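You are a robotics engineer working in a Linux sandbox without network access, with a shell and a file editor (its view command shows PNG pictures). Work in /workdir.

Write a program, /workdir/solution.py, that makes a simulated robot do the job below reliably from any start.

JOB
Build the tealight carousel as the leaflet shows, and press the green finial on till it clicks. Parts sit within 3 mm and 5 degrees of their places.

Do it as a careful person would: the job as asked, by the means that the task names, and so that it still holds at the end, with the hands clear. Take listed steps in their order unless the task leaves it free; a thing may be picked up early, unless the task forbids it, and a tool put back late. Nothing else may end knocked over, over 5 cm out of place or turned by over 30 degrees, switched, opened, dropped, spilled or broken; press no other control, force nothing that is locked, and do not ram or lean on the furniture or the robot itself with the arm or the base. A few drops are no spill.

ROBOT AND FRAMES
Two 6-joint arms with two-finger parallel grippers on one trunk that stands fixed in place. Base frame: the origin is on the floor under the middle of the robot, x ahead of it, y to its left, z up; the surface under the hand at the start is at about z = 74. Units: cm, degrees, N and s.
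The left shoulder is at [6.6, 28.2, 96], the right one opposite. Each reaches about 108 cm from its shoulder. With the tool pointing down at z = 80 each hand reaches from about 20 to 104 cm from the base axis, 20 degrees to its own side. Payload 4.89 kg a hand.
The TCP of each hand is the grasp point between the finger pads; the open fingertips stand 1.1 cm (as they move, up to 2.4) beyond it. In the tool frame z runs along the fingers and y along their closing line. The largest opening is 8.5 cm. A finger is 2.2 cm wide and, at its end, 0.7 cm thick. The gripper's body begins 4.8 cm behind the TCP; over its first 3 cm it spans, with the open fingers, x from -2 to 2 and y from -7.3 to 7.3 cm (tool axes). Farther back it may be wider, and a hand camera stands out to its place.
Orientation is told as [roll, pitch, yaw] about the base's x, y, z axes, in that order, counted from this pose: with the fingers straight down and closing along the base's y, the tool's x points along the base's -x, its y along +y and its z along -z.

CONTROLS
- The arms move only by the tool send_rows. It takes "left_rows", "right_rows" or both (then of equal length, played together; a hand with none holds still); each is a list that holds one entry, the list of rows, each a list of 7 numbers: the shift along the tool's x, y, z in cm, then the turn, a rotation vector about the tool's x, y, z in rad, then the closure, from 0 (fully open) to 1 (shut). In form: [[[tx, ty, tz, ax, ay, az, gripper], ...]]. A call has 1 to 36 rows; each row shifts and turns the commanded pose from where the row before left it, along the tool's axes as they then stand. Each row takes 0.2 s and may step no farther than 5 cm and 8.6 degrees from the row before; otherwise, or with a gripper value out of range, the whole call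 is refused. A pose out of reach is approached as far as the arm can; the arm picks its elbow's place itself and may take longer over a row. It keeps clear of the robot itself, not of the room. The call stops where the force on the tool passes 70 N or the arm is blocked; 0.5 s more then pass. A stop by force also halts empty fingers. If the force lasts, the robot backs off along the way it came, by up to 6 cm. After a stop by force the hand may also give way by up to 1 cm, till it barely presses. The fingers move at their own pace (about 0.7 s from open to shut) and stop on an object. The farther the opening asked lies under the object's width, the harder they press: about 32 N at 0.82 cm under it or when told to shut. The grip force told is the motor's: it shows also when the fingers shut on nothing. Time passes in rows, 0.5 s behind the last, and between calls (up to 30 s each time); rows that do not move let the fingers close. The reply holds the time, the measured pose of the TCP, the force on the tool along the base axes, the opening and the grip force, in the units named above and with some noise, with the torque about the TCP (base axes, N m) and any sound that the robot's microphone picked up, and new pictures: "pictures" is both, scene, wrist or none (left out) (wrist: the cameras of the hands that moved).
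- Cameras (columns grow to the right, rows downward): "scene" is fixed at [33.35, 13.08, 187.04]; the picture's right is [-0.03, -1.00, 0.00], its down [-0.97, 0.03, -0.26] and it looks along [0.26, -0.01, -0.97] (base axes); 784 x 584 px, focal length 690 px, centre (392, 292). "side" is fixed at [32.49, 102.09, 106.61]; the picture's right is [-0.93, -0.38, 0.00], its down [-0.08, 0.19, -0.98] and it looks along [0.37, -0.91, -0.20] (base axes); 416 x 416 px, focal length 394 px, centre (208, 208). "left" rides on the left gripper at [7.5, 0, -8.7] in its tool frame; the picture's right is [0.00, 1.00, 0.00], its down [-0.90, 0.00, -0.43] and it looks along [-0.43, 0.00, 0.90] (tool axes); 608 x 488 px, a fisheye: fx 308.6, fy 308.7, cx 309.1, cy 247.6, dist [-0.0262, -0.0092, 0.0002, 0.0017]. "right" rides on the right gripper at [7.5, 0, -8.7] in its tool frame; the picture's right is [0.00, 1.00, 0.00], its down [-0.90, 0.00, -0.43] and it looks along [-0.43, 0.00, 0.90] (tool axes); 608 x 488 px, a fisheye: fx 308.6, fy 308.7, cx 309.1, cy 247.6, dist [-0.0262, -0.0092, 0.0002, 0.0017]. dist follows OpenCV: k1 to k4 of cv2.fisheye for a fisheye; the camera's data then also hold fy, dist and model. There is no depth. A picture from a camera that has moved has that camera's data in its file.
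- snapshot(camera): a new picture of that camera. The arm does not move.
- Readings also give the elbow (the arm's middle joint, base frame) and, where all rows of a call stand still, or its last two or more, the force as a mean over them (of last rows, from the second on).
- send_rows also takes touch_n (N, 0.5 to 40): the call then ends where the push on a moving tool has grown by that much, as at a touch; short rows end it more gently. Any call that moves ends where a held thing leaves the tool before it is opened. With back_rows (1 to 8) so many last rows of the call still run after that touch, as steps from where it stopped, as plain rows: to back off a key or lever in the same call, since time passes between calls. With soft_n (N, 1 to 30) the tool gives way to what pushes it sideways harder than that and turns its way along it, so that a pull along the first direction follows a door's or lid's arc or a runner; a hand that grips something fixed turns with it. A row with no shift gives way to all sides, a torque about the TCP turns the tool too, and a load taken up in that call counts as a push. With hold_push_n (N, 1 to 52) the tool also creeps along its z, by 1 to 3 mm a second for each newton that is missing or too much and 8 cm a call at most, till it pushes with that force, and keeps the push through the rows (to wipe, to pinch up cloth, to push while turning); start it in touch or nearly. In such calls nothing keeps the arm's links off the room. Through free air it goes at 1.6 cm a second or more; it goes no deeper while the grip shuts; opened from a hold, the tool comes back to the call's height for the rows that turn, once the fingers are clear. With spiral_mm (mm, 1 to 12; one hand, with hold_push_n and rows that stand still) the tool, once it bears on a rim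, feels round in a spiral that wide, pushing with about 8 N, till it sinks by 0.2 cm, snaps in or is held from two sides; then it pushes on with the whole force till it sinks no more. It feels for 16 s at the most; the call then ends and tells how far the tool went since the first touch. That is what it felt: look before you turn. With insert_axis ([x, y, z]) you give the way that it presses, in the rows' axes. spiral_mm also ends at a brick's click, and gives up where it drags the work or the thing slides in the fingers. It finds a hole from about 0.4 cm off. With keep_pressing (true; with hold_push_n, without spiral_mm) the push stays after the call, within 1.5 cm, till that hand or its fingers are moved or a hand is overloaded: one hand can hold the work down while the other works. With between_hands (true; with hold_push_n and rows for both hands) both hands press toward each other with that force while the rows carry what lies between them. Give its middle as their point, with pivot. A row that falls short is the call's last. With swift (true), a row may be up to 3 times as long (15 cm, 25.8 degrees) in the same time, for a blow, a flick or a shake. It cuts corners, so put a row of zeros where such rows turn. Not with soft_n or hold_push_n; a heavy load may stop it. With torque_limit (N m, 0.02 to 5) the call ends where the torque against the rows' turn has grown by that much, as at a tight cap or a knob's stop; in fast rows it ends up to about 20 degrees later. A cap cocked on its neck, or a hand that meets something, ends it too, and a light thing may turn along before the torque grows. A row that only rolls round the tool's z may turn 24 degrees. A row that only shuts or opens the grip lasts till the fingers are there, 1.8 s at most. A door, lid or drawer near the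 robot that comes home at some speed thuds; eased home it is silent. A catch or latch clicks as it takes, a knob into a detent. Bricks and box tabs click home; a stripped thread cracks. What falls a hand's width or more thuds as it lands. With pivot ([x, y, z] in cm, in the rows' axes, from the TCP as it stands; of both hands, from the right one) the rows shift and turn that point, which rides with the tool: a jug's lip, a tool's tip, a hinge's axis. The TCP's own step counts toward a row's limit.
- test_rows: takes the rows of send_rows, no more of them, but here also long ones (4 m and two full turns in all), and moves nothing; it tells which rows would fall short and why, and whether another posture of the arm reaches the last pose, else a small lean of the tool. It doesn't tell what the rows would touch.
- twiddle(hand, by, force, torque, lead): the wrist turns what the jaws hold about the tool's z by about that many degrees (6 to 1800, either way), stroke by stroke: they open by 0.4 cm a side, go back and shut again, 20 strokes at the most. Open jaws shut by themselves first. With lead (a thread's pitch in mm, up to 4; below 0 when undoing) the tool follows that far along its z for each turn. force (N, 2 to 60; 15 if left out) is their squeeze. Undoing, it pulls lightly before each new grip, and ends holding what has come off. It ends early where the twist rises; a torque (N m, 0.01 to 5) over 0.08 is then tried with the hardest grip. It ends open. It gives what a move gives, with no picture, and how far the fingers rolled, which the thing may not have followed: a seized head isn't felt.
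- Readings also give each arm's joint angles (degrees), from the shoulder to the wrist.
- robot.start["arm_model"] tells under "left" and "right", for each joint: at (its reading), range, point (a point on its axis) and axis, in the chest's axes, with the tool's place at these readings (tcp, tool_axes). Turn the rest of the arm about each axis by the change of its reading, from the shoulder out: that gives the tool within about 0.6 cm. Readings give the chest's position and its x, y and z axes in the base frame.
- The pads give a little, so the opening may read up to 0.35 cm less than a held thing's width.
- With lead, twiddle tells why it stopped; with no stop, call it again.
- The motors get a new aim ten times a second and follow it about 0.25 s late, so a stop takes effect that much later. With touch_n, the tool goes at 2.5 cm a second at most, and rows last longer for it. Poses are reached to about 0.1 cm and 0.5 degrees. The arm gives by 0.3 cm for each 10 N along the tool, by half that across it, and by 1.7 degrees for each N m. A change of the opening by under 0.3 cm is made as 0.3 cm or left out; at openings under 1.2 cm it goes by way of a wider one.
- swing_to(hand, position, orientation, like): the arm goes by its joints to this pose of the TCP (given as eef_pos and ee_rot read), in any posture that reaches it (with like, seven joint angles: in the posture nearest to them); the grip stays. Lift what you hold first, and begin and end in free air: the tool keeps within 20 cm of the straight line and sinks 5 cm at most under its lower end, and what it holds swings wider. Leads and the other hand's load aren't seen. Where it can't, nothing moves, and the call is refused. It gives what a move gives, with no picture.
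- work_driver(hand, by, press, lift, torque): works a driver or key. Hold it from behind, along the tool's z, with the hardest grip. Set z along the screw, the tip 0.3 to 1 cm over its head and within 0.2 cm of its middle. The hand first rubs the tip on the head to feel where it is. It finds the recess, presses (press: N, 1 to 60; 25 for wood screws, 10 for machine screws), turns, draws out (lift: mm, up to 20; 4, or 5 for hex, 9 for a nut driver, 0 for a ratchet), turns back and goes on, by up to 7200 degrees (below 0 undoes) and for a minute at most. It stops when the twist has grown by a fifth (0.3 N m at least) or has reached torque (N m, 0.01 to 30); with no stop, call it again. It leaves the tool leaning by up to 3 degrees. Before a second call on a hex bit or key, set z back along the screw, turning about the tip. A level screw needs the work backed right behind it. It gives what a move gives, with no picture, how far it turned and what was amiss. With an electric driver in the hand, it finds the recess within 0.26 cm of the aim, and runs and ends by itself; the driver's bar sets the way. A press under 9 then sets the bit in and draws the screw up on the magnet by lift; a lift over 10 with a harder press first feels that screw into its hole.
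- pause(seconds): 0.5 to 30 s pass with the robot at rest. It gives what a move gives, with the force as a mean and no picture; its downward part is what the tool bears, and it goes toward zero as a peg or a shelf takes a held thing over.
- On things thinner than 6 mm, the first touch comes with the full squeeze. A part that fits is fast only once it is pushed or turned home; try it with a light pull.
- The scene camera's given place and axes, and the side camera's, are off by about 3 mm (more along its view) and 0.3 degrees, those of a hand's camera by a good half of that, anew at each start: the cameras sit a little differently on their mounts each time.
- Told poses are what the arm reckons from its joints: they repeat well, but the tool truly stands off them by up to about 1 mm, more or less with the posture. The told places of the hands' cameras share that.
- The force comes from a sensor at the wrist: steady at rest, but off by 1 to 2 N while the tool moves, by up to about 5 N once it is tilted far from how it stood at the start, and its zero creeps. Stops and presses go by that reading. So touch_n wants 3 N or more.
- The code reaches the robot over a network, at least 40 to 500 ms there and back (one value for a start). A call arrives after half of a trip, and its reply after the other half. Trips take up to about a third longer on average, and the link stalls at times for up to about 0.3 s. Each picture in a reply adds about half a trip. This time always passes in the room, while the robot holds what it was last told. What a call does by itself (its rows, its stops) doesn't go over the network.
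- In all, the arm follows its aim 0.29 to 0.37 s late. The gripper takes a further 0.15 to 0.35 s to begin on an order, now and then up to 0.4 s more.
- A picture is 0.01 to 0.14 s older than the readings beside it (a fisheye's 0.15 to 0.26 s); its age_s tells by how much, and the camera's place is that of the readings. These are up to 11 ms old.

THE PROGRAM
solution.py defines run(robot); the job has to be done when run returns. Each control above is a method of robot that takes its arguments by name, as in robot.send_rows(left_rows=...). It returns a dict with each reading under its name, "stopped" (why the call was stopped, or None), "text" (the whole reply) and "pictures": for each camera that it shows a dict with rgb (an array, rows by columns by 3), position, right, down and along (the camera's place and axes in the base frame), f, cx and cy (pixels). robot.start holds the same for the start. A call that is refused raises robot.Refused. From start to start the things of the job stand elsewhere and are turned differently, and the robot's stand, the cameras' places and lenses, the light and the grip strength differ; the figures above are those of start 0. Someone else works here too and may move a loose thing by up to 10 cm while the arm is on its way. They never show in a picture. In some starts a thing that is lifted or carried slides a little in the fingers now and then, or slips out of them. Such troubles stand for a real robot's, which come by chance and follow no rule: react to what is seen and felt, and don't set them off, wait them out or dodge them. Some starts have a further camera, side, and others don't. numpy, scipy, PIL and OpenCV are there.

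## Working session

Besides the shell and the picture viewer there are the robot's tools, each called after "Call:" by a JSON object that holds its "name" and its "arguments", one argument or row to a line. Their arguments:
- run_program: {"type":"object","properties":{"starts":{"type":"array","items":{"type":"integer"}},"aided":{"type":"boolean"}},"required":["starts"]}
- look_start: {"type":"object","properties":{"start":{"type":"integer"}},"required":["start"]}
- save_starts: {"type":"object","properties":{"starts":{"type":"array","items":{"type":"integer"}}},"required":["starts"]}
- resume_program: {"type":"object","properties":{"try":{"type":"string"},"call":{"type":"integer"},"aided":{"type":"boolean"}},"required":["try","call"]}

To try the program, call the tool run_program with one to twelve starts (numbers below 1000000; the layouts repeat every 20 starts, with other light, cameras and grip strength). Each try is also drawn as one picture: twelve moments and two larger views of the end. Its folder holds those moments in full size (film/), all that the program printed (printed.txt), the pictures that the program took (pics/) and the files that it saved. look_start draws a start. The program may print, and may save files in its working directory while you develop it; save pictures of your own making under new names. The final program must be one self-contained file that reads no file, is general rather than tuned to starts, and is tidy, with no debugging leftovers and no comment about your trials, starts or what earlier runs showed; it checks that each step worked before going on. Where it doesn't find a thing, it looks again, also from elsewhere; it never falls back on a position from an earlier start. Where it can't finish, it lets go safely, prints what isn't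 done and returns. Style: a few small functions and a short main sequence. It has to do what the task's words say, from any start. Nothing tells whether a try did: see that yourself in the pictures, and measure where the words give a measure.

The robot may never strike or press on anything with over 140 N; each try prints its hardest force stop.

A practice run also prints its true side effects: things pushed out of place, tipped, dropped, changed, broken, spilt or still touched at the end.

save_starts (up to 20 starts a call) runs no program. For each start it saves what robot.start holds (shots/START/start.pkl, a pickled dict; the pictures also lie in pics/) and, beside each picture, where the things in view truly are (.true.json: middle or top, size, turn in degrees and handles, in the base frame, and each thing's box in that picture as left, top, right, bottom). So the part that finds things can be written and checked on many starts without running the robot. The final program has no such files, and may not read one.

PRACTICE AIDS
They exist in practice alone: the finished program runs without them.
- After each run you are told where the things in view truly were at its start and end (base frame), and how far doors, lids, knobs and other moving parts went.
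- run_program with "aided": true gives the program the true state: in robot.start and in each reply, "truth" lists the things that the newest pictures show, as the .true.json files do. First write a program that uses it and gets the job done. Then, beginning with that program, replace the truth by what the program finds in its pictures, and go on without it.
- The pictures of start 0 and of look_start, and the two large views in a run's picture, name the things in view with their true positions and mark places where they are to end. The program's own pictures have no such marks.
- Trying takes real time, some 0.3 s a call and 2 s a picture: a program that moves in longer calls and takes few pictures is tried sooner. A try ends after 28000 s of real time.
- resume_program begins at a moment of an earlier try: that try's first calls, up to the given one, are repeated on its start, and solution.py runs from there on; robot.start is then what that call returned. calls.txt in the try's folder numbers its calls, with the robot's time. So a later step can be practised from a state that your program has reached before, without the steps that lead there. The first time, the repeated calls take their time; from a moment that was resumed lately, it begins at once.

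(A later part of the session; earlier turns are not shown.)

Call:
{"name": "run_program", "arguments": {
  "starts": [68,69,70,71,72,73,74,75,76,77,78,79]
}}

```text
start 68: the program ran to its end; ended at 1138 s after 521 calls; force stops 0; side effects: none; picture: runs/039_start68/film.png
truly, at the start (base frame, cm): carousel base middle [67.5, 15.6, 76.0], turned -93.0 degrees; tealight middle [62.4, 52.8, 75.1], turned -159.0 degrees; tealight middle [47.0, 30.4, 75.1], turned -72.0 degrees; tealight middle [56.3, 42.1, 75.1], turned -103.0 degrees; tealight middle [54.4, 33.5, 75.1], turned -13.0 degrees; green mast middle [74.2, 41.3, 80.3], turned 60.0 degrees; brass spindle middle [48.3, 18.6, 77.5], turned 11.0 degrees; red hub middle [88.8, -13.3, 75.3], turned -19.0 degrees; wooden vane middle [70.1, -2.7, 75.1], turned 106.0 degrees; wooden vane middle [86.4, 6.9, 75.1], turned 41.0 degrees; wooden vane middle [71.2, -12.2, 76.5], turned 0.0 degrees; wooden vane middle [74.0, -27.0, 75.1], turned -81.0 degrees; wooden vane middle [48.7, -4.2, 75.1], turned 79.0 degrees; wooden vane middle [51.7, -16.2, 75.1], turned 137.0 degrees; green finial middle [49.0, 11.7, 74.9], turned -117.0 degrees; mast holder middle [72.8, 38.9, 75.3], turned -120.0 degrees
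truly, at the end (base frame, cm): carousel base middle [67.5, 15.6, 76.0], turned -93.0 degrees; tealight middle [72.0, 10.7, 76.9], turned 157.0 degrees; tealight middle [72.5, 20.1, 76.9], turned -77.0 degrees; tealight middle [62.6, 11.1, 76.9], turned -134.0 degrees; tealight middle [63.0, 20.5, 76.9], turned -35.0 degrees; green mast middle [67.5, 15.6, 81.5], turned 40.0 degrees; brass spindle middle [67.5, 15.6, 89.0], turned 10.0 degrees; red hub middle [67.5, 15.6, 90.0], turned 28.0 degrees; wooden vane middle [73.0, 12.2, 91.0], turned -32.0 degrees; wooden vane middle [73.2, 18.6, 91.0], turned 28.0 degrees; wooden vane middle [67.8, 22.0, 91.0], turned 88.0 degrees; wooden vane middle [61.8, 12.6, 91.0], turned -152.0 degrees; wooden vane middle [67.3, 9.1, 91.0], turned -92.0 degrees; wooden vane middle [62.1, 19.0, 91.0], turned 148.0 degrees; green finial middle [67.5, 15.6, 93.1], turned 117.0 degrees; pink tablet middle [36.9, -52.0, 79.0], turned -90.0 degrees
The carousel is built, and the finial has clicked on.

start 69: the program ran to its end; ended at 1353 s after 625 calls; force stops 0; side effects: none; picture: runs/039_start69/film.png
truly, at the start (base frame, cm): carousel base middle [76.5, 8.4, 76.0], turned -82.0 degrees; tealight middle [70.2, 47.0, 75.1], turned -111.0 degrees; tealight middle [62.3, 30.5, 75.1], turned -128.0 degrees; tealight middle [61.2, 12.1, 75.1], turned -133.0 degrees; tealight middle [56.1, 19.2, 75.1], turned -27.0 degrees; green mast middle [74.6, 35.5, 80.3], turned 79.0 degrees; brass spindle middle [74.4, 24.1, 77.5], turned 63.0 degrees; red hub middle [54.8, -5.1, 75.3], turned 133.0 degrees; wooden vane middle [46.1, 13.2, 75.1], turned 155.0 degrees; wooden vane middle [85.7, -16.8, 75.1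], turned -153.0 degrees; wooden vane middle [57.5, -37.8, 75.1], turned -20.0 degrees; wooden vane middle [58.1, -20.5, 75.1], turned -48.0 degrees; wooden vane middle [60.7, -31.8, 75.1], turned 143.0 degrees; wooden vane middle [86.0, -30.8, 75.1], turned -120.0 degrees; green finial middle [91.5, -6.7, 74.9], turned -86.0 degrees; mast holder middle [74.0, 32.7, 75.3], turned -101.0 degrees
truly, at the end (base frame, cm): carousel base middle [76.5, 8.4, 76.0], turned -82.0 degrees; tealight middle [81.7, 4.4, 76.9], turned -140.0 degrees; tealight middle [80.5, 13.7, 76.9], turned -135.0 degrees; tealight middle [71.2, 12.3, 76.9], turned -125.0 degrees; tealight middle [72.6, 3.2, 76.9], turned -39.0 degrees; green mast middle [76.5, 8.4, 81.5], turned 49.0 degrees; brass spindle middle [76.5, 8.4, 89.0], turned 56.0 degrees; red hub middle [76.5, 8.4, 90.0], turned 157.0 degrees; wooden vane middle [77.3, 2.0, 91.0], turned -83.0 degrees; wooden vane middle [71.4, 4.4, 91.0], turned -143.0 degrees; wooden vane middle [70.6, 10.8, 91.0], turned 157.0 degrees; wooden vane middle [82.5, 5.9, 91.0], turned -23.0 degrees; wooden vane middle [75.7, 14.7, 91.0], turned 97.0 degrees; wooden vane middle [81.6, 12.3, 91.0], turned 37.0 degrees; green finial middle [76.5, 8.4, 93.1], turned 142.0 degrees; pink tablet middle [41.9, -57.0, 79.0], turned -90.0 degrees
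Trouble: the tealight slipped out of the left hand.
Trouble: the tealight is not where it was.
Trouble: the vane slipped out of the right hand.
Trouble: the vane slipped out of the left hand.
The carousel is built, and the finial has clicked on.

start 70: the program ran to its end; ended at 1136 s after 557 calls; force stops 0; side effects: none; picture: runs/039_start70/film.png
truly, at the start (base frame, cm): carousel base middle [65.2, 8.8, 76.0], turned 7.0 degrees; tealight middle [82.3, -0.5, 75.1], turned 65.0 degrees; tealight middle [49.6, 10.9, 75.1], turned -145.0 degrees; tealight middle [80.4, 7.2, 75.1], turned 0.0 degrees; tealight middle [58.5, 42.3, 75.1], turned -112.0 degrees; green mast middle [67.9, 36.8, 80.3], turned 83.0 degrees; brass spindle middle [73.5, 25.3, 77.5], turned -165.0 degrees; red hub middle [40.2, -12.2, 75.3], turned 124.0 degrees; wooden vane middle [59.9, -25.7, 75.1], turned -24.0 degrees; wooden vane middle [42.6, -0.2, 75.1], turned -136.0 degrees; wooden vane middle [57.3, -36.6, 75.1], turned 81.0 degrees; wooden vane middle [80.4, -26.7, 75.1], turned 150.0 degrees; wooden vane middle [74.0, -40.8, 75.1], turned 79.0 degrees; wooden vane middle [93.8, -2.2, 75.1], turned -32.0 degrees; green finial middle [55.7, -8.9, 74.9], turned -82.0 degrees; mast holder middle [67.6, 34.0, 75.3], turned -97.0 degrees
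truly, at the end (base frame, cm): carousel base middle [65.2, 8.8, 76.0], turned 7.0 degrees; tealight middle [70.4, 4.8, 76.9], turned 72.0 degrees; tealight middle [60.1, 12.9, 76.9], turned -139.0 degrees; tealight middle [69.3, 14.0, 76.9], turned 5.0 degrees; tealight middle [61.1, 3.6, 76.9], turned -152.0 degrees; green mast middle [65.3, 8.8, 81.5], turned 60.0 degrees; brass spindle middle [65.3, 8.8, 89.0], turned -173.0 degrees; red hub middle [65.3, 8.8, 90.0], turned 157.0 degrees; wooden vane middle [70.4, 12.6, 91.0], turned 37.0 degrees; wooden vane middle [66.0, 2.4, 91.0], turned -83.0 degrees; wooden vane middle [60.1, 4.9, 91.0], turned -143.0 degrees; wooden vane middle [64.5, 15.2, 91.0], turned 97.0 degrees; wooden vane middle [59.3, 11.3, 91.0], turned 157.0 degrees; wooden vane middle [71.2, 6.2, 91.0], turned -23.0 degrees; green finial middle [65.3, 8.8, 93.1], turned -83.0 degrees; pink tablet middle [36.9, -57.0, 79.0], turned -90.0 degrees
The carousel is built, and the finial has clicked on.

start 71: the program ran to its end; ended at 1154 s after 532 calls; force stops 0; side effects: none; picture: runs/039_start71/film.png
truly, at the start (base frame, cm): carousel base middle [66.3, 18.7, 76.0], turned -87.0 degrees; tealight middle [64.6, 51.8, 75.1], turned -115.0 degrees; tealight middle [40.8, 18.3, 75.1], turned -157.0 degrees; tealight middle [53.5, 3.8, 75.1], turned 126.0 degrees; tealight middle [37.6, 38.1, 75.1], turned 167.0 degrees; green mast middle [67.9, 40.7, 80.3], turned 81.0 degrees; brass spindle middle [58.4, 34.7, 77.5], turned -171.0 degrees; red hub middle [47.1, 31.1, 75.3], turned -89.0 degrees; wooden vane middle [39.9, 1.0, 75.1], turned 14.0 degrees; wooden vane middle [69.0, -0.7, 76.5], turned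 6.0 degrees; wooden vane middle [51.0, -21.4, 75.1], turned -106.0 degrees; wooden vane middle [84.9, -17.0, 75.1], turned -9.0 degrees; wooden vane middle [64.7, -33.7, 75.1], turned 164.0 degrees; wooden vane middle [56.5, -27.3, 75.1], turned -102.0 degrees; green finial middle [88.6, 14.9, 74.9], turned -51.0 degrees; vane holder middle [63.9, -8.2, 75.4], turned -84.0 degrees
truly, at the end (base frame, cm): carousel base middle [66.3, 18.7, 76.0], turned -87.0 degrees; tealight middle [70.7, 23.6, 76.9], turned -146.0 degrees; tealight middle [61.3, 23.1, 76.9], turned -136.0 degrees; tealight middle [61.9, 13.7, 76.9], turned 144.0 degrees; tealight middle [71.2, 14.3, 76.9], turned 148.0 degrees; green mast middle [66.3, 18.7, 81.5], turned 61.0 degrees; brass spindle middle [66.3, 18.7, 89.0], turned 170.0 degrees; red hub middle [66.3, 18.7, 90.0], turned -87.0 degrees; wooden vane middle [66.7, 12.2, 91.0], turned -87.0 degrees; wooden vane middle [71.7, 22.2, 91.0], turned 33.0 degrees; wooden vane middle [60.9, 15.1, 91.0], turned -147.0 degrees; wooden vane middle [72.0, 15.8, 91.0], turned -27.0 degrees; wooden vane middle [65.9, 25.1, 91.0], turned 93.0 degrees; wooden vane middle [60.5, 21.6, 91.0], turned 153.0 degrees; green finial middle [66.3, 18.7, 93.1], turned -161.0 degrees; pink tablet middle [31.9, -47.0, 79.0], turned -90.0 degrees
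Trouble: the tealight is not where it was.
The carousel is built, and the finial has clicked on.

start 72: the program ran to its end; ended at 1160 s after 593 calls; force stops 0; side effects: none; picture: runs/039_start72/film.png
truly, at the start (base frame, cm): carousel base middle [61.7, 8.5, 76.0], turned -165.0 degrees; tealight middle [38.8, 37.3, 75.1], turned 110.0 degrees; tealight middle [58.7, 26.1, 75.1], turned 170.0 degrees; tealight middle [41.1, 24.8, 75.1], turned -15.0 degrees; tealight middle [55.8, 44.4, 75.1], turned -109.0 degrees; green mast middle [69.7, 32.3, 80.3], turned 91.0 degrees; brass spindle middle [80.5, 2.0, 77.5], turned -157.0 degrees; red hub middle [39.5, 8.2, 75.3], turned -160.0 degrees; wooden vane middle [67.5, -12.5, 75.1], turned -98.0 degrees; wooden vane middle [87.9, -9.2, 75.1], turned -45.0 degrees; wooden vane middle [42.2, -28.6, 75.1], turned -137.0 degrees; wooden vane middle [35.3, -4.9, 75.1], turned -110.0 degrees; wooden vane middle [84.7, -21.2, 75.1], turned -79.0 degrees; wooden vane middle [73.4, -29.2, 75.1], turned 4.0 degrees; green finial middle [52.5, -22.5, 74.9], turned 148.0 degrees; mast holder middle [69.7, 29.5, 75.3], turned -89.0 degrees
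truly, at the end (base frame, cm): carousel base middle [61.7, 8.5, 76.0], turned -165.0 degrees; tealight middle [58.4, 2.8, 76.9], turned 79.0 degrees; tealight middle [65.1, 14.2, 76.9], turned 156.0 degrees; tealight middle [56.0, 11.8, 76.9], turned -31.0 degrees; tealight middle [67.4, 5.1, 76.9], turned -154.0 degrees; green mast middle [61.7, 8.5, 81.5], turned 65.0 degrees; brass spindle middle [61.7, 8.5, 89.0], turned -158.0 degrees; red hub middle [61.7, 8.5, 90.0], turned -165.0 degrees; wooden vane middle [60.0, 2.3, 91.0], turned -105.0 degrees; wooden vane middle [68.0, 10.2, 91.0], turned 15.0 degrees; wooden vane middle [57.2, 13.1, 91.0], turned 135.0 degrees; wooden vane middle [66.3, 3.9, 91.0], turned -45.0 degrees; wooden vane middle [55.5, 6.8, 91.0], turned -165.0 degrees; wooden vane middle [63.5, 14.7, 91.0], turned 75.0 degrees; green finial middle [61.7, 8.5, 93.1], turned 21.0 degrees; pink tablet middle [31.9, -57.0, 79.0], turned -90.0 degrees
Trouble: the vane slipped out of the right hand.
Trouble: the finial slipped out of the left hand.
The carousel is built, and the finial has clicked on.

start 73: the program ran to its end; ended at 1201 s after 537 calls; force stops 0; side effects: none; picture: runs/039_start73/film.png
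truly, at the start (base frame, cm): carousel base middle [65.0, 11.2, 76.0], turned -91.0 degrees; tealight middle [64.3, 48.6, 75.1], turned -71.0 degrees; tealight middle [56.1, 35.5, 75.1], turned -155.0 degrees; tealight middle [80.3, -2.0, 75.1], turned -123.0 degrees; tealight middle [36.6, 25.0, 75.1], turned -7.0 degrees; green mast middle [71.7, 31.7, 80.3], turned 93.0 degrees; brass spindle middle [62.3, 28.3, 77.5], turned 64.0 degrees; red hub middle [42.9, 17.3, 75.3], turned -21.0 degrees; wooden vane middle [53.7, -14.8, 75.1], turned -123.0 degrees; wooden vane middle [50.1, 1.1, 75.1], turned 77.0 degrees; wooden vane middle [74.3, -14.1, 75.1], turned 82.0 degrees; wooden vane middle [43.0, -25.4, 75.1], turned -139.0 degrees; wooden vane middle [70.5, -34.2, 75.1], turned -114.0 degrees; wooden vane middle [40.0, -7.1, 75.1], turned 157.0 degrees; green finial middle [69.5, -10.0, 74.9], turned 149.0 degrees; vane holder middle [62.2, -19.5, 75.4], turned -90.0 degrees
truly, at the end (base frame, cm): carousel base middle [65.0, 11.2, 76.0], turned -91.0 degrees; tealight middle [60.2, 6.5, 76.9], turned -108.0 degrees; tealight middle [60.4, 15.9, 76.9], turned -174.0 degrees; tealight middle [69.6, 6.5, 76.9], turned -119.0 degrees; tealight middle [69.7, 15.8, 76.9], turned -16.0 degrees; green mast middle [65.0, 11.2, 81.5], turned 71.0 degrees; brass spindle middle [65.0, 11.2, 89.0], turned 52.0 degrees; red hub middle [65.0, 11.2, 90.0], turned -30.0 degrees; wooden vane middle [65.0, 4.8, 91.0], turned -90.0 degrees; wooden vane middle [70.6, 8.0, 91.0], turned -30.0 degrees; wooden vane middle [70.6, 14.4, 91.0], turned 30.0 degrees; wooden vane middle [59.5, 14.5, 91.0], turned 150.0 degrees; wooden vane middle [59.4, 8.0, 91.0], turned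 -150.0 degrees; wooden vane middle [65.0, 17.7, 91.0], turned 90.0 degrees; green finial middle [65.0, 11.2, 93.1], turned -91.0 degrees; pink tablet middle [31.9, -57.0, 79.0], turned -90.0 degrees
The carousel is built, and the finial has clicked on.

start 74: the program ran to its end; ended at 1318 s after 573 calls; force stops 0; side effects: none; picture: runs/039_start74/film.png
truly, at the start (base frame, cm): carousel base middle [67.9, 13.5, 76.0], turned -90.0 degrees; tealight middle [63.5, 39.8, 75.1], turned -70.0 degrees; tealight middle [67.0, 32.0, 75.1], turned -156.0 degrees; tealight middle [50.5, 16.8, 75.1], turned -20.0 degrees; tealight middle [60.6, 48.1, 75.1], turned 57.0 degrees; green mast middle [74.1, 37.7, 80.3], turned 88.0 degrees; brass spindle middle [62.0, 26.3, 77.5], turned -149.0 degrees; red hub middle [59.1, -7.0, 75.3], turned -70.0 degrees; wooden vane middle [88.3, 5.3, 75.1], turned -135.0 degrees; wooden vane middle [50.1, 7.6, 75.1], turned -179.0 degrees; wooden vane middle [81.9, -5.4, 75.1], turned -56.0 degrees; wooden vane middle [44.0, -9.4, 75.1], turned -120.0 degrees; wooden vane middle [49.6, -5.3, 75.1], turned 87.0 degrees; wooden vane middle [84.5, -28.9, 75.1], turned -133.0 degrees; green finial middle [55.6, -34.6, 74.9], turned 49.0 degrees; vane holder middle [67.2, -14.5, 75.4], turned -90.0 degrees
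truly, at the end (base frame, cm): carousel base middle [67.9, 13.5, 76.0], turned -90.0 degrees; tealight middle [63.2, 18.2, 76.9], turned -98.0 degrees; tealight middle [63.2, 8.8, 76.9], turned 176.0 degrees; tealight middle [72.5, 8.9, 76.9], turned -12.0 degrees; tealight middle [72.5, 18.2, 76.9], turned 28.0 degrees; green mast middle [67.9, 13.5, 81.5], turned 74.0 degrees; brass spindle middle [67.9, 13.5, 89.0], turned -167.0 degrees; red hub middle [67.9, 13.5, 90.0], turned -60.0 degrees; wooden vane middle [74.4, 13.6, 91.0], turned 0.0 degrees; wooden vane middle [71.2, 8.0, 91.0], turned -60.0 degrees; wooden vane middle [64.7, 7.9, 91.0], turned -120.0 degrees; wooden vane middle [64.7, 19.1, 91.0], turned 120.0 degrees; wooden vane middle [71.1, 19.1, 91.0], turned 60.0 degrees; wooden vane middle [61.5, 13.5, 91.0], turned -180.0 degrees; green finial middle [67.9, 13.5, 93.1], turned -76.0 degrees; pink tablet middle [36.9, -52.0, 79.0], turned -90.0 degrees
Trouble: the tealight is not where it was.
Trouble: the vane slipped out of the right hand.
The carousel is built, and the finial has clicked on.

start 75: the program ran to its end; ended at 1282 s after 532 calls; force stops 0; side effects: none; picture: runs/039_start75/film.png
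truly, at the start (base frame, cm): carousel base middle [65.9, 15.3, 76.0], turned 15.0 degrees; tealight middle [42.0, 24.7, 75.1], turned 57.0 degrees; tealight middle [61.0, 41.2, 75.1], turned -98.0 degrees; tealight middle [46.9, 16.5, 75.1], turned 176.0 degrees; tealight middle [50.5, 50.5, 75.1], turned -95.0 degrees; green mast middle [69.4, 40.2, 80.3], turned 75.0 degrees; brass spindle middle [61.0, 35.5, 77.5], turned -173.0 degrees; red hub middle [47.4, -6.9, 75.3], turned 171.0 degrees; wooden vane middle [68.0, -3.0, 76.5], turned 0.0 degrees; wooden vane middle [44.6, -29.6, 75.1], turned -168.0 degrees; wooden vane middle [85.8, -8.1, 75.1], turned 143.0 degrees; wooden vane middle [33.8, 8.0, 75.1], turned 141.0 degrees; wooden vane middle [35.1, -3.0, 75.1], turned 149.0 degrees; wooden vane middle [74.0, -27.7, 75.1], turned 118.0 degrees; green finial middle [48.2, -15.1, 74.9], turned 41.0 degrees; vane holder middle [62.2, -14.5, 75.4], turned -90.0 degrees
truly, at the end (base frame, cm): carousel base middle [65.9, 15.3, 76.0], turned 15.0 degrees; tealight middle [69.3, 21.0, 76.9], turned 59.0 degrees; tealight middle [60.3, 18.6, 76.9], turned -116.0 degrees; tealight middle [62.5, 9.6, 76.9], turned 175.0 degrees; tealight middle [71.6, 12.0, 76.9], turned -143.0 degrees; green mast middle [65.9, 15.3, 81.5], turned 47.0 degrees; brass spindle middle [66.0, 15.3, 89.0], turned 171.0 degrees; red hub middle [66.0, 15.3, 90.0], turned -164.0 degrees; wooden vane middle [72.2, 17.1, 91.0], turned 16.0 degrees; wooden vane middle [61.4, 19.8, 91.0], turned 136.0 degrees; wooden vane middle [70.6, 10.9, 91.0], turned -44.0 degrees; wooden vane middle [64.4, 9.1, 91.0], turned -104.0 degrees; wooden vane middle [59.8, 13.6, 91.0], turned -164.0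 degrees; wooden vane middle [67.6, 21.6, 91.0], turned 76.0 degrees; green finial middle [66.0, 15.3, 93.1], turned -91.0 degrees; pink tablet middle [31.9, -52.0, 79.0], turned -90.0 degrees
The carousel is built, and the finial has clicked on.

start 76: the program ran to its end; ended at 1384 s after 588 calls; force stops 0; side effects: none; picture: runs/039_start76/film.png
truly, at the start (base frame, cm): carousel base middle [72.9, 3.5, 76.0], turned -90.0 degrees; tealight middle [63.2, 37.1, 75.1], turned 42.0 degrees; tealight middle [56.3, 19.7, 75.1], turned -161.0 degrees; tealight middle [71.6, 38.6, 75.1], turned -27.0 degrees; tealight middle [68.9, 18.8, 75.1], turned 150.0 degrees; green mast middle [77.9, 29.3, 80.3], turned 87.0 degrees; brass spindle middle [85.1, 18.5, 77.5], turned -148.0 degrees; red hub middle [52.2, -18.8, 75.3], turned 65.0 degrees; wooden vane middle [54.4, -0.2, 75.1], turned -42.0 degrees; wooden vane middle [79.8, -13.2, 75.1], turned 31.0 degrees; wooden vane middle [57.9, -32.5, 75.1], turned -8.0 degrees; wooden vane middle [88.1, -11.4, 75.1], turned 65.0 degrees; wooden vane middle [58.2, -10.4, 75.1], turned -12.0 degrees; wooden vane middle [87.5, -35.4, 75.1], turned 95.0 degrees; green finial middle [87.5, -0.9, 74.9], turned 52.0 degrees; vane holder middle [72.2, -24.5, 75.4], turned -90.0 degrees
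truly, at the end (base frame, cm): carousel base middle [72.9, 3.5, 76.0], turned -90.0 degrees; tealight middle [77.6, -1.2, 76.9], turned 12.0 degrees; tealight middle [77.6, 8.2, 76.9], turned -163.0 degrees; tealight middle [68.2, -1.1, 76.9], turned -61.0 degrees; tealight middle [68.3, 8.2, 76.9], turned 149.0 degrees; green mast middle [72.9, 3.5, 81.5], turned 72.0 degrees; brass spindle middle [72.9, 3.5, 89.0], turned -154.0 degrees; red hub middle [72.9, 3.5, 90.0], turned 90.0 degrees; wooden vane middle [67.3, 6.7, 91.0], turned 150.0 degrees; wooden vane middle [78.5, 0.3, 91.0], turned -30.0 degrees; wooden vane middle [67.3, 0.2, 91.0], turned -150.0 degrees; wooden vane middle [72.8, 9.9, 91.0], turned 90.0 degrees; wooden vane middle [78.4, 6.7, 91.0], turned 30.0 degrees; wooden vane middle [72.9, -3.0, 91.0], turned -90.0 degrees; green finial middle [72.9, 3.5, 93.1], turned -171.0 degrees; pink tablet middle [41.9, -62.0, 79.0], turned -90.0 degrees
Trouble: the vane slipped out of the right hand.
The carousel is built, and the finial has clicked on.

start 77: the program ran to its end; ended at 1270 s after 554 calls; force stops 0; side effects: none; picture: runs/039_start77/film.png
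truly, at the start (base frame, cm): carousel base middle [62.7, 10.7, 76.0], turned -89.0 degrees; tealight middle [72.7, 39.3, 75.1], turned 110.0 degrees; tealight middle [53.5, 27.9, 75.1], turned -138.0 degrees; tealight middle [39.0, 18.7, 75.1], turned 171.0 degrees; tealight middle [63.3, 44.8, 75.1], turned -126.0 degrees; green mast middle [61.3, 32.3, 80.3], turned 87.0 degrees; brass spindle middle [48.9, 22.5, 77.5], turned 18.0 degrees; red hub middle [43.6, 6.8, 75.3], turned -61.0 degrees; wooden vane middle [43.7, -28.0, 75.1], turned -142.0 degrees; wooden vane middle [45.6, -16.3, 75.1], turned 152.0 degrees; wooden vane middle [78.2, -30.8, 75.1], turned -51.0 degrees; wooden vane middle [67.1, -41.7, 75.1], turned 170.0 degrees; wooden vane middle [74.3, -17.5, 75.1], turned -114.0 degrees; wooden vane middle [56.2, -14.1, 75.1], turned 78.0 degrees; green finial middle [45.7, -4.3, 74.9], turned -178.0 degrees; mast holder middle [61.1, 29.6, 75.3], turned -93.0 degrees
truly, at the end (base frame, cm): carousel base middle [62.7, 10.7, 76.0], turned -89.0 degrees; tealight middle [67.5, 6.1, 76.9], turned 85.0 degrees; tealight middle [58.0, 15.3, 76.9], turned -154.0 degrees; tealight middle [58.1, 6.1, 76.9], turned 170.0 degrees; tealight middle [67.4, 15.4, 76.9], turned -150.0 degrees; green mast middle [62.8, 10.7, 81.5], turned 60.0 degrees; brass spindle middle [62.8, 10.7, 89.0], turned 4.0 degrees; red hub middle [62.8, 10.7, 90.0], turned -60.0 degrees; wooden vane middle [66.0, 16.3, 91.0], turned 60.0 degrees; wooden vane middle [59.6, 5.2, 91.0], turned -120.0 degrees; wooden vane middle [59.6, 16.3, 91.0], turned 120.0 degrees; wooden vane middle [56.3, 10.8, 91.0], turned 180.0 degrees; wooden vane middle [66.0, 5.1, 91.0], turned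 -60.0 degrees; wooden vane middle [69.2, 10.7, 91.0], turned 0.0 degrees; green finial middle [62.8, 10.7, 93.1], turned 118.0 degrees; pink tablet middle [31.9, -57.0, 79.0], turned -90.0 degrees
Trouble: the tealight is not where it was.
The carousel is built, and the finial has clicked on.

start 78: the program ran to its end; ended at 1215 s after 584 calls; force stops 0; side effects: none; picture: runs/039_start78/film.png
truly, at the start (base frame, cm): carousel base middle [69.7, 8.2, 76.0], turned -88.0 degrees; tealight middle [40.1, 26.6, 75.1], turned -137.0 degrees; tealight middle [48.5, 28.8, 75.1], turned -79.0 degrees; tealight middle [63.4, 30.5, 75.1], turned 100.0 degrees; tealight middle [59.6, 23.0, 75.1], turned -90.0 degrees; green mast middle [74.9, 36.6, 80.3], turned 78.0 degrees; brass spindle middle [76.5, 21.0, 77.5], turned 68.0 degrees; red hub middle [49.6, 0.4, 75.3], turned 57.0 degrees; wooden vane middle [44.2, 11.9, 75.1], turned 137.0 degrees; wooden vane middle [56.9, -9.2, 75.1], turned 85.0 degrees; wooden vane middle [80.6, -9.8, 75.1], turned 89.0 degrees; wooden vane middle [82.2, -22.4, 75.1], turned -29.0 degrees; wooden vane middle [41.9, -16.0, 75.1], turned -105.0 degrees; wooden vane middle [56.2, -23.9, 75.1], turned -74.0 degrees; green finial middle [84.9, -41.5, 74.9], turned 112.0 degrees; vane holder middle [67.2, -19.5, 75.4], turned -90.0 degrees
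truly, at the end (base frame, cm): carousel base middle [69.7, 8.2, 76.0], turned -88.0 degrees; tealight middle [74.4, 3.6, 76.9], turned -149.0 degrees; tealight middle [74.2, 13.1, 76.9], turned -88.0 degrees; tealight middle [64.8, 12.7, 76.9], turned 105.0 degrees; tealight middle [65.2, 3.3, 76.9], turned -119.0 degrees; green mast middle [69.7, 8.2, 81.5], turned 60.0 degrees; brass spindle middle [69.7, 8.2, 89.0], turned 64.0 degrees; red hub middle [69.7, 8.2, 90.0], turned 62.0 degrees; wooden vane middle [66.7, 2.5, 91.0], turned -118.0 degrees; wooden vane middle [72.7, 13.9, 91.0], turned 62.0 degrees; wooden vane middle [76.1, 8.5, 91.0], turned 3.0 degrees; wooden vane middle [73.1, 2.8, 91.0], turned -58.0 degrees; wooden vane middle [66.2, 13.7, 91.0], turned 122.0 degrees; wooden vane middle [63.2, 7.9, 91.0], turned -177.0 degrees; green finial middle [69.7, 8.2, 93.1], turned -58.0 degrees; pink tablet middle [36.9, -57.0, 79.0], turned -90.0 degrees
Trouble: the tealight is not where it was.
Trouble: the vane slipped out of the right hand.
Trouble: the vane slipped out of the left hand.
The carousel is built, and the finial has clicked on.

start 79: the program ran to its end; ended at 1198 s after 550 calls; force stops 0; side effects: none; picture: runs/039_start79/film.png
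truly, at the start (base frame, cm): carousel base middle [62.9, 8.5, 76.0], turned -90.0 degrees; tealight middle [60.9, 30.9, 75.1], turned -18.0 degrees; tealight middle [58.1, 23.1, 75.1], turned -152.0 degrees; tealight middle [45.9, 16.2, 75.1], turned -26.0 degrees; tealight middle [52.6, 35.1, 75.1], turned -132.0 degrees; green mast middle [70.0, 29.2, 80.3], turned 86.0 degrees; brass spindle middle [47.5, 22.9, 77.5], turned 165.0 degrees; red hub middle [75.7, -39.3, 75.3], turned -174.0 degrees; wooden vane middle [44.3, 6.6, 75.1], turned 75.0 degrees; wooden vane middle [36.6, -14.2, 75.1], turned -44.0 degrees; wooden vane middle [51.3, -9.3, 75.1], turned -15.0 degrees; wooden vane middle [81.2, -1.3, 75.1], turned -34.0 degrees; wooden vane middle [81.2, -25.5, 75.1], turned -55.0 degrees; wooden vane middle [49.0, -22.4, 75.1], turned 111.0 degrees; green finial middle [48.2, -5.2, 74.9], turned 165.0 degrees; mast holder middle [69.9, 26.4, 75.3], turned -94.0 degrees
truly, at the end (base frame, cm): carousel base middle [62.9, 8.5, 76.0], turned -90.0 degrees; tealight middle [58.3, 3.8, 76.9], turned -50.0 degrees; tealight middle [58.2, 13.2, 76.9], turned -167.0 degrees; tealight middle [67.5, 13.2, 76.9], turned -25.0 degrees; tealight middle [67.6, 3.8, 76.9], turned -163.0 degrees; green mast middle [62.9, 8.5, 81.5], turned 72.0 degrees; brass spindle middle [62.9, 8.5, 89.0], turned 149.0 degrees; red hub middle [62.9, 8.5, 90.0], turned -121.0 degrees; wooden vane middle [59.6, 2.9, 91.0], turned -121.0 degrees; wooden vane middle [59.8, 14.1, 91.0], turned 119.0 degrees; wooden vane middle [69.4, 8.4, 91.0], turned -1.0 degrees; wooden vane middle [66.1, 2.9, 91.0], turned -61.0 degrees; wooden vane middle [56.5, 8.6, 91.0], turned 179.0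 degrees; wooden vane middle [66.2, 14.0, 91.0], turned 59.0 degrees; green finial middle [62.9, 8.5, 93.1], turned -74.0 degrees; pink tablet middle [31.9, -57.0, 79.0], turned -90.0 degrees
The carousel is built, and the finial has clicked on.
```

View /workdir/runs/039_start69/film.png

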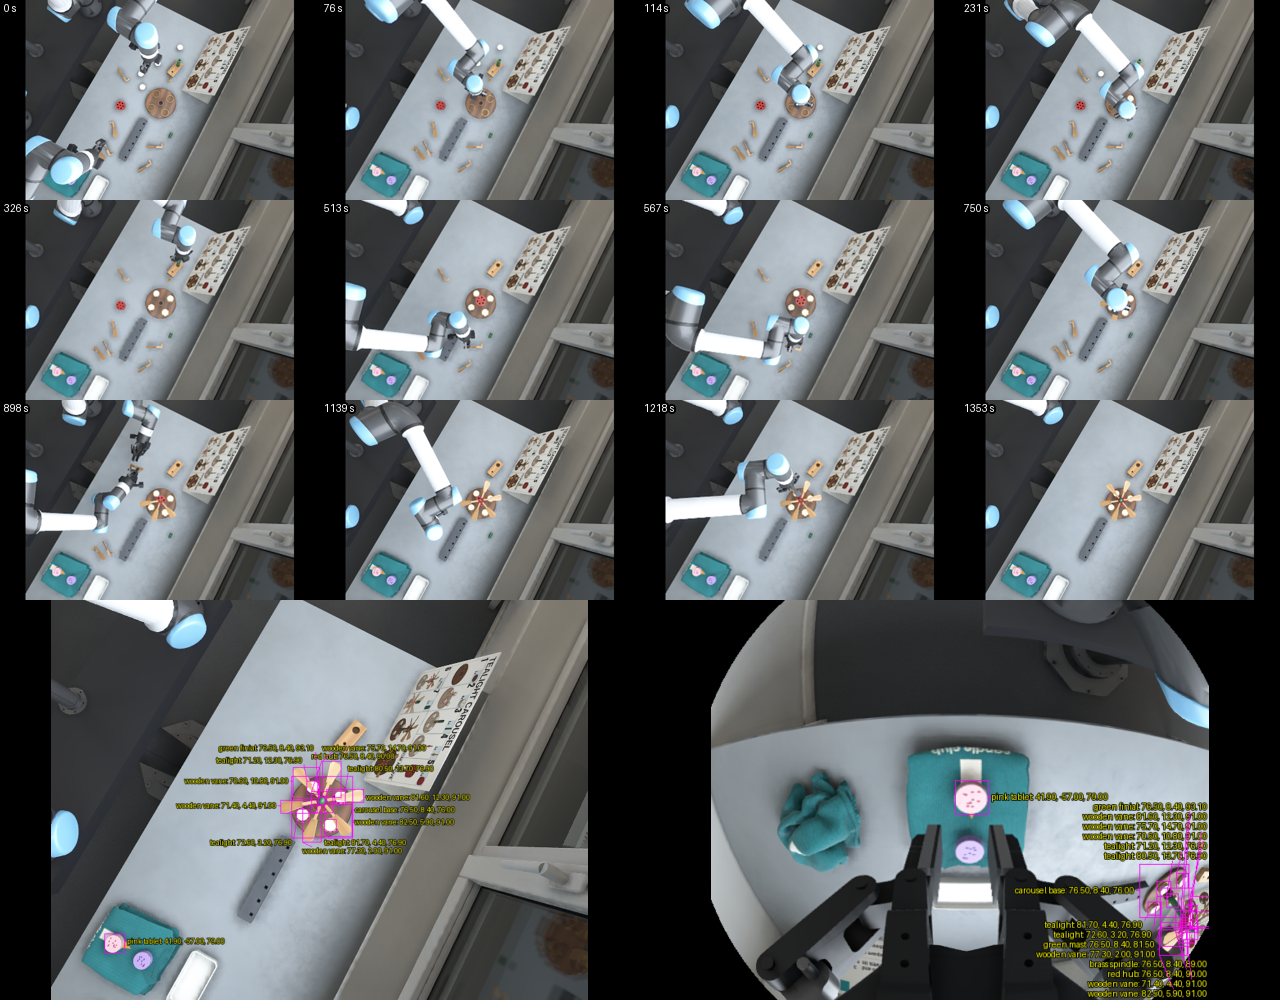

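```bash
cd /workdir; cp solution.py dev/good_039.py; sed -n 1,272p solution.py
```

```text
"""Builds the tealight carousel: tealights, mast, spindle, hub, vanes and finial, in that order.

The fixed camera finds the parts and the hand cameras measure them. A part that lies on its side is
passed from one hand to the other, so that it can be put in from above. Units: cm, degrees and N.
"""
import contextlib
import functools
import itertools
from collections import Counter, namedtuple

import cv2
import numpy as np
from scipy.spatial import ConvexHull, cKDTree
from scipy.spatial.transform import Rotation

X, Y, Z = np.eye(3)
TABLE = 74.0


# ---------------------------------------------------------------- poses (4 x 4 matrices)

def pose(position=(0, 0, 0), axes=np.eye(3)):
    T = np.eye(4)
    T[:3, 3], T[:3, :3] = position, axes
    return T


def shift(x=0.0, y=0.0, z=0.0):
    return pose((x, y, z))


def twist(step):
    """The pose of a six-vector: a shift, then a rotation vector in rad."""
    return pose(step[:3], cv2.Rodrigues(np.array(step[3:6], float))[0])


def untwist(T):
    return np.r_[T[:3, 3], Rotation.from_matrix(T[:3, :3]).as_rotvec()]


def turn(axis, degrees):
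    return twist(np.r_[0, 0, 0, np.radians(degrees) * np.asarray(axis)])


def inv(T):
    return np.linalg.inv(T)


def apply(T, points):
    """The points moved by a pose, or by each pose of a stack."""
    moved = np.asarray(points, float) @ np.swapaxes(T[..., :3, :3], -1, -2)
    return moved + (T[:3, 3] if T.ndim == 2 else T[:, None, :3, 3])


def norm(v):
    return np.linalg.norm(v, axis=-1)


def dot(a, b):
    return np.sum(a * b, -1)


def unit(v):
    return v / (norm(v)[..., None] + 1e-12)


def angle(a, b):
    return np.degrees(np.arccos(np.clip(dot(unit(a), unit(b)), -1, 1)))


def heading(T):
    return np.degrees(np.arctan2(T[1, 0], T[0, 0]))


def near(A, B, distance, degrees):
    way = untwist(inv(A) @ B)
    return norm(way[:3]) < distance and np.degrees(norm(way[3:])) < degrees


def wrap(degrees, period=360.0):
    return (degrees + period / 2) % period - period / 2


def aligning(a, b):
    """The least turn that takes direction a to direction b."""
    axis = np.cross(a, b)
    return turn(unit(axis) if norm(axis) > 1e-9 else X, angle(a, b))


def between(start, end, step):
    """Poses along the straight way from start (left out) to end."""
    way = untwist(inv(start) @ end)
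    count = int(max(norm(way[:3]), np.degrees(norm(way[3:])) / 4) / step) + 1
    return [start @ twist(way * k / count) for k in range(1, count + 1)]


# ---------------------------------------------------------------- shapes

def box(x, y, z):
    return np.array(list(itertools.product(x, y, z)), float)


def circle(radius, z, sides=40):
    a = np.linspace(0, 2 * np.pi, sides, endpoint=False)
    return np.c_[radius * np.cos(a), radius * np.sin(a), np.full(sides, z)]


def lathe(*profile, sides=40):
    return np.vstack([circle(radius, z, sides) for radius, z in profile])


def square(half, z):
    return circle(half * np.sqrt(2), z, 8)[1::2]


def edge_samples(a, b, normal_1, normal_2, pitch):
    """Rows of point, tangent and the two faces' normals, along the edge from a to b."""
    count = max(1, round(norm(b - a) / pitch))
    points = a + np.outer((np.arange(count) + 0.5) / count, b - a)
    return np.hstack([points, np.tile(np.r_[unit(b - a), normal_1, normal_2], (count, 1))])


class Shape:
    """Convex solids, with the rims of holes as level outlines that run anticlockwise seen from outside."""

    def __init__(self, solids, rims=(), pitch=0.15):
        self.solids, self.rims, self.pitch = [np.asarray(solid, float) for solid in solids], rims, pitch
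        self.hulls = [ConvexHull(solid) for solid in self.solids]
        self.planes = [np.unique(hull.equations.round(5), axis=0) for hull in self.hulls]
        self.corners = np.vstack(self.solids)
        self.middle = (self.corners.min(0) + self.corners.max(0)) / 2
        self.radius = norm(self.corners - self.middle).max()

    def edges(self):
        rows = []
        for hull in self.hulls:
            for face, others in enumerate(hull.neighbors):
                for corner, other in enumerate(others):
                    normals = hull.equations[[face, other], :3]
                    if face < other and normals[0] @ normals[1] < 0.99999:
                        ends = hull.points[np.delete(hull.simplices[face], corner)]
                        rows.append(edge_samples(*ends, *normals, self.pitch))
        for rim in self.rims:
            out = unit(np.cross(rim[1] - rim[0], rim[2] - rim[1]))
            for a, b in zip(rim, np.roll(rim, -1, 0)):
                rows.append(edge_samples(a, b, out, np.cross(out, unit(b - a)), self.pitch))
        return np.vstack(rows).reshape(-1, 4, 3)

    @functools.cache
    def surface(self, pitch):
        """Points all over the surface, about pitch apart."""
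        cloud = [self.corners]
        for solid, planes in zip(self.solids, self.planes):
            ticks = [np.linspace(a, b, int((b - a) / pitch) + 2) for a, b in zip(solid.min(0), solid.max(0))]
            points = np.stack(np.meshgrid(*ticks), -1).reshape(-1, 3)
            for _ in range(3):
                height = points @ planes[:, :3].T + planes[:, 3]
                near = np.abs(height.max(1)) < pitch / 2
                points = (points - height.max(1)[:, None] * planes[height.argmax(1), :3])[near]
            cloud.append(points)
        return np.vstack(cloud)

    def hides(self, points, eye, grow=-0.02):
        """Which of the points lie in or behind this shape as seen from eye, all in its own frame."""
        hidden = np.zeros(len(points), bool)
        for planes in self.planes:
            height = points @ planes[:, :3].T + planes[:, 3] - grow
            slope = (eye - points) @ planes[:, :3].T + 1e-12
            crossing = -height / slope
            enter = np.where(slope < 0, crossing, 0).max(1)
            hidden |= np.maximum(enter, 0) < np.where(slope > 0, crossing, 1).min(1)
        return hidden


# ---------------------------------------------------------------- the robot's build

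SIDES = {"left": 1, "right": -1}
DOWN = pose(axes=np.diag([-1.0, 1.0, -1.0]))
CAMERA = shift(7.5, 0, -8.7) @ turn(Y, -25.47) @ turn(Z, 90)
LIMITS = np.array([(-170, 170), (-54, 112), (14, 160), (-66, 273), (18, 162), (-175, 175)])
UPPER_ARM, FOREARM, OFFSET, WRIST, TOOL = 42.5, 39.2, 13.35, 10.0, 24.2
OPEN = 8.53


def fingertip(gap):
    """How far the fingertips stand beyond the TCP."""
    return np.sqrt(5.7 ** 2 - (gap / 2 - 0.6) ** 2) - 3.29


def pads(gap, tip):
    outline = [(1.07, tip - 3.72), (1.07, tip - 0.4), (0.95, tip - 0.12), (0.67, tip)]
    return [[(a * x, b * (gap / 2 + y), z) for x, z in outline for y in (0, 0.67) for a in (1, -1)] for b in (1, -1)]


@functools.cache
def gripper(gap):
    """The shapes of the fingers, of the body and of the camera, in the tool's frame."""
    h, tip = gap / 2, fingertip(gap)
    backs = [box((-1.07, 1.07), (s * (h + 0.6), s * (h + 1.35)), (tip - 3.8, tip - 0.6)) for s in (1, -1)]
    linkage = [(h + 0.05, tip - 3.75), (h + 1.4, tip - 3.6), (h + 2.9, tip - 4.4), (6.2 + h / 4, -6.3 - 0.65 * h),
               (4, -9.5), (0.6 + h / 10, -6)]
    body = [[(x, s * y, z) for y, z in linkage for x in (-1.95, 1.95)] for s in (1, -1)]
    body += [box((-2, 2), (-4.2, 4.2), (-7.8, -4.8)), lathe((4, -14.2), (4, -7.8), sides=12),
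             box((-5.2, -2.8), (-2, 2), (-12, -8.2))]
    return Shape(pads(gap, tip) + backs), Shape(body), Shape([box((3.5, 9.8), (-1.6, 1.6), (-12.5, -8.1))])


@functools.cache
def open_pads():
    """The edges of the open finger pads that show clearly in the hand's own camera."""
    shape, eye = Shape(pads(8.51, 1.065), pitch=0.05), CAMERA[:3, 3]
    points, _, first, second = shape.edges.transpose(1, 0, 2)
    contour = (dot(eye - points, first) > 0) != (dot(eye - points, second) > 0)
    shape.edges = shape.edges[contour & ((points[:, 2] > 0.06) | (points[:, 0] < -1) & (points[:, 2] > -2.1))]
    return shape


def arm_frame(side, q1):
    """The shoulder's centre, and the level directions along and across the arm's plane."""
    a = np.radians(-side * q1)
    along, across = np.c_[np.cos(a), np.sin(a), 0 * a], np.c_[-np.sin(a), np.cos(a), 0 * a]
    return np.array([6.0, 42.0 * side, 96.0]), along, across


def joints_for(side, tools):
    """The six joint angles for each tool pose, elbow up; NaN where it is out of reach."""
    tools = np.reshape(tools, (-1, 4, 4))
    axis, tool_x = tools[:, :3, 2], tools[:, :3, 0]
    wrist = tools[:, :3, 3] - TOOL * axis - arm_frame(side, 0.0)[0]
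    with np.errstate(invalid="ignore"):
        q1 = -np.degrees(side * np.arctan2(wrist[:, 1], wrist[:, 0]) + np.arcsin(OFFSET / norm(wrist[:, :2])))
        _, along, across = arm_frame(side, q1)
        link = unit(np.cross(axis, across))
        reach, height = dot(wrist - WRIST * link, along), (wrist - WRIST * link)[:, 2]
        q3 = np.arccos((reach ** 2 + height ** 2 - UPPER_ARM ** 2 - FOREARM ** 2) / (2 * UPPER_ARM * FOREARM))
        q2 = np.arctan2(reach, height) - np.arctan2(FOREARM * np.sin(q3), UPPER_ARM + FOREARM * np.cos(q3))
        q4 = q2 + q3 - np.arctan2(-link[:, 2], dot(link, along))
        q5 = np.arccos(-side * dot(axis, across))
        q6 = -side * np.arctan2(dot(np.cross(tool_x, link), axis), -dot(link, tool_x))
    joints = np.c_[q1, np.degrees(np.c_[q2, q3, q4, q5, q6])]
    joints[~np.all((joints > LIMITS[:, 0] + 4) & (joints < LIMITS[:, 1] - 4), 1)] = np.nan
    return joints


def arm_at(side, joints):
    """For each row of joint angles: the tool's pose, and the centres of balls that fill the arm."""
    joints = np.reshape(joints, (-1, 6))
    shoulder, along, across = arm_frame(side, joints[:, 0])
    q2, q3, q4, q5, q6 = np.radians(joints[:, 1:].T[..., None])
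    inward = -side * across
    elbow = shoulder + UPPER_ARM * (along * np.sin(q2) + Z * np.cos(q2))
    forearm = elbow + FOREARM * (along * np.sin(q2 + q3) + Z * np.cos(q2 + q3))
    link = along * np.cos(q2 + q3 - q4) - Z * np.sin(q2 + q3 - q4)
    wrist = forearm + OFFSET * inward + WRIST * link
    axis = inward * np.cos(q5) + np.cross(across, link) * np.sin(q5)
    tool_x = -link * np.cos(q6) + side * np.cross(axis, link) * np.sin(q6)
    tools = np.tile(np.eye(4), (len(joints), 1, 1))
    tools[:, :3] = np.stack([tool_x, np.cross(axis, tool_x), axis, wrist + TOOL * axis], -1)
    limbs = [(shoulder + 13.8 * inward, elbow + 13.8 * inward, 8), (elbow + 15 * inward, elbow - inward, 4),
             (elbow, forearm, 9), (forearm - 2 * inward, forearm + OFFSET * inward, 4),
             (wrist - 12.5 * link, wrist, 4), (wrist - 2.5 * axis, wrist + 8 * axis, 4)]
    balls = [a + (b - a) * share for a, b, count in limbs for share in np.linspace(0, 1, count)]
    return tools, np.stack(balls, 1)


BALL_RADII = np.repeat((7.0, 5.5, 4.8), (12, 9, 12))


# ---------------------------------------------------------------- the parts and how to hold them

# The tool's pose on the part, the part's width there, a cost, whether the part can be put in so, and how much wider
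```

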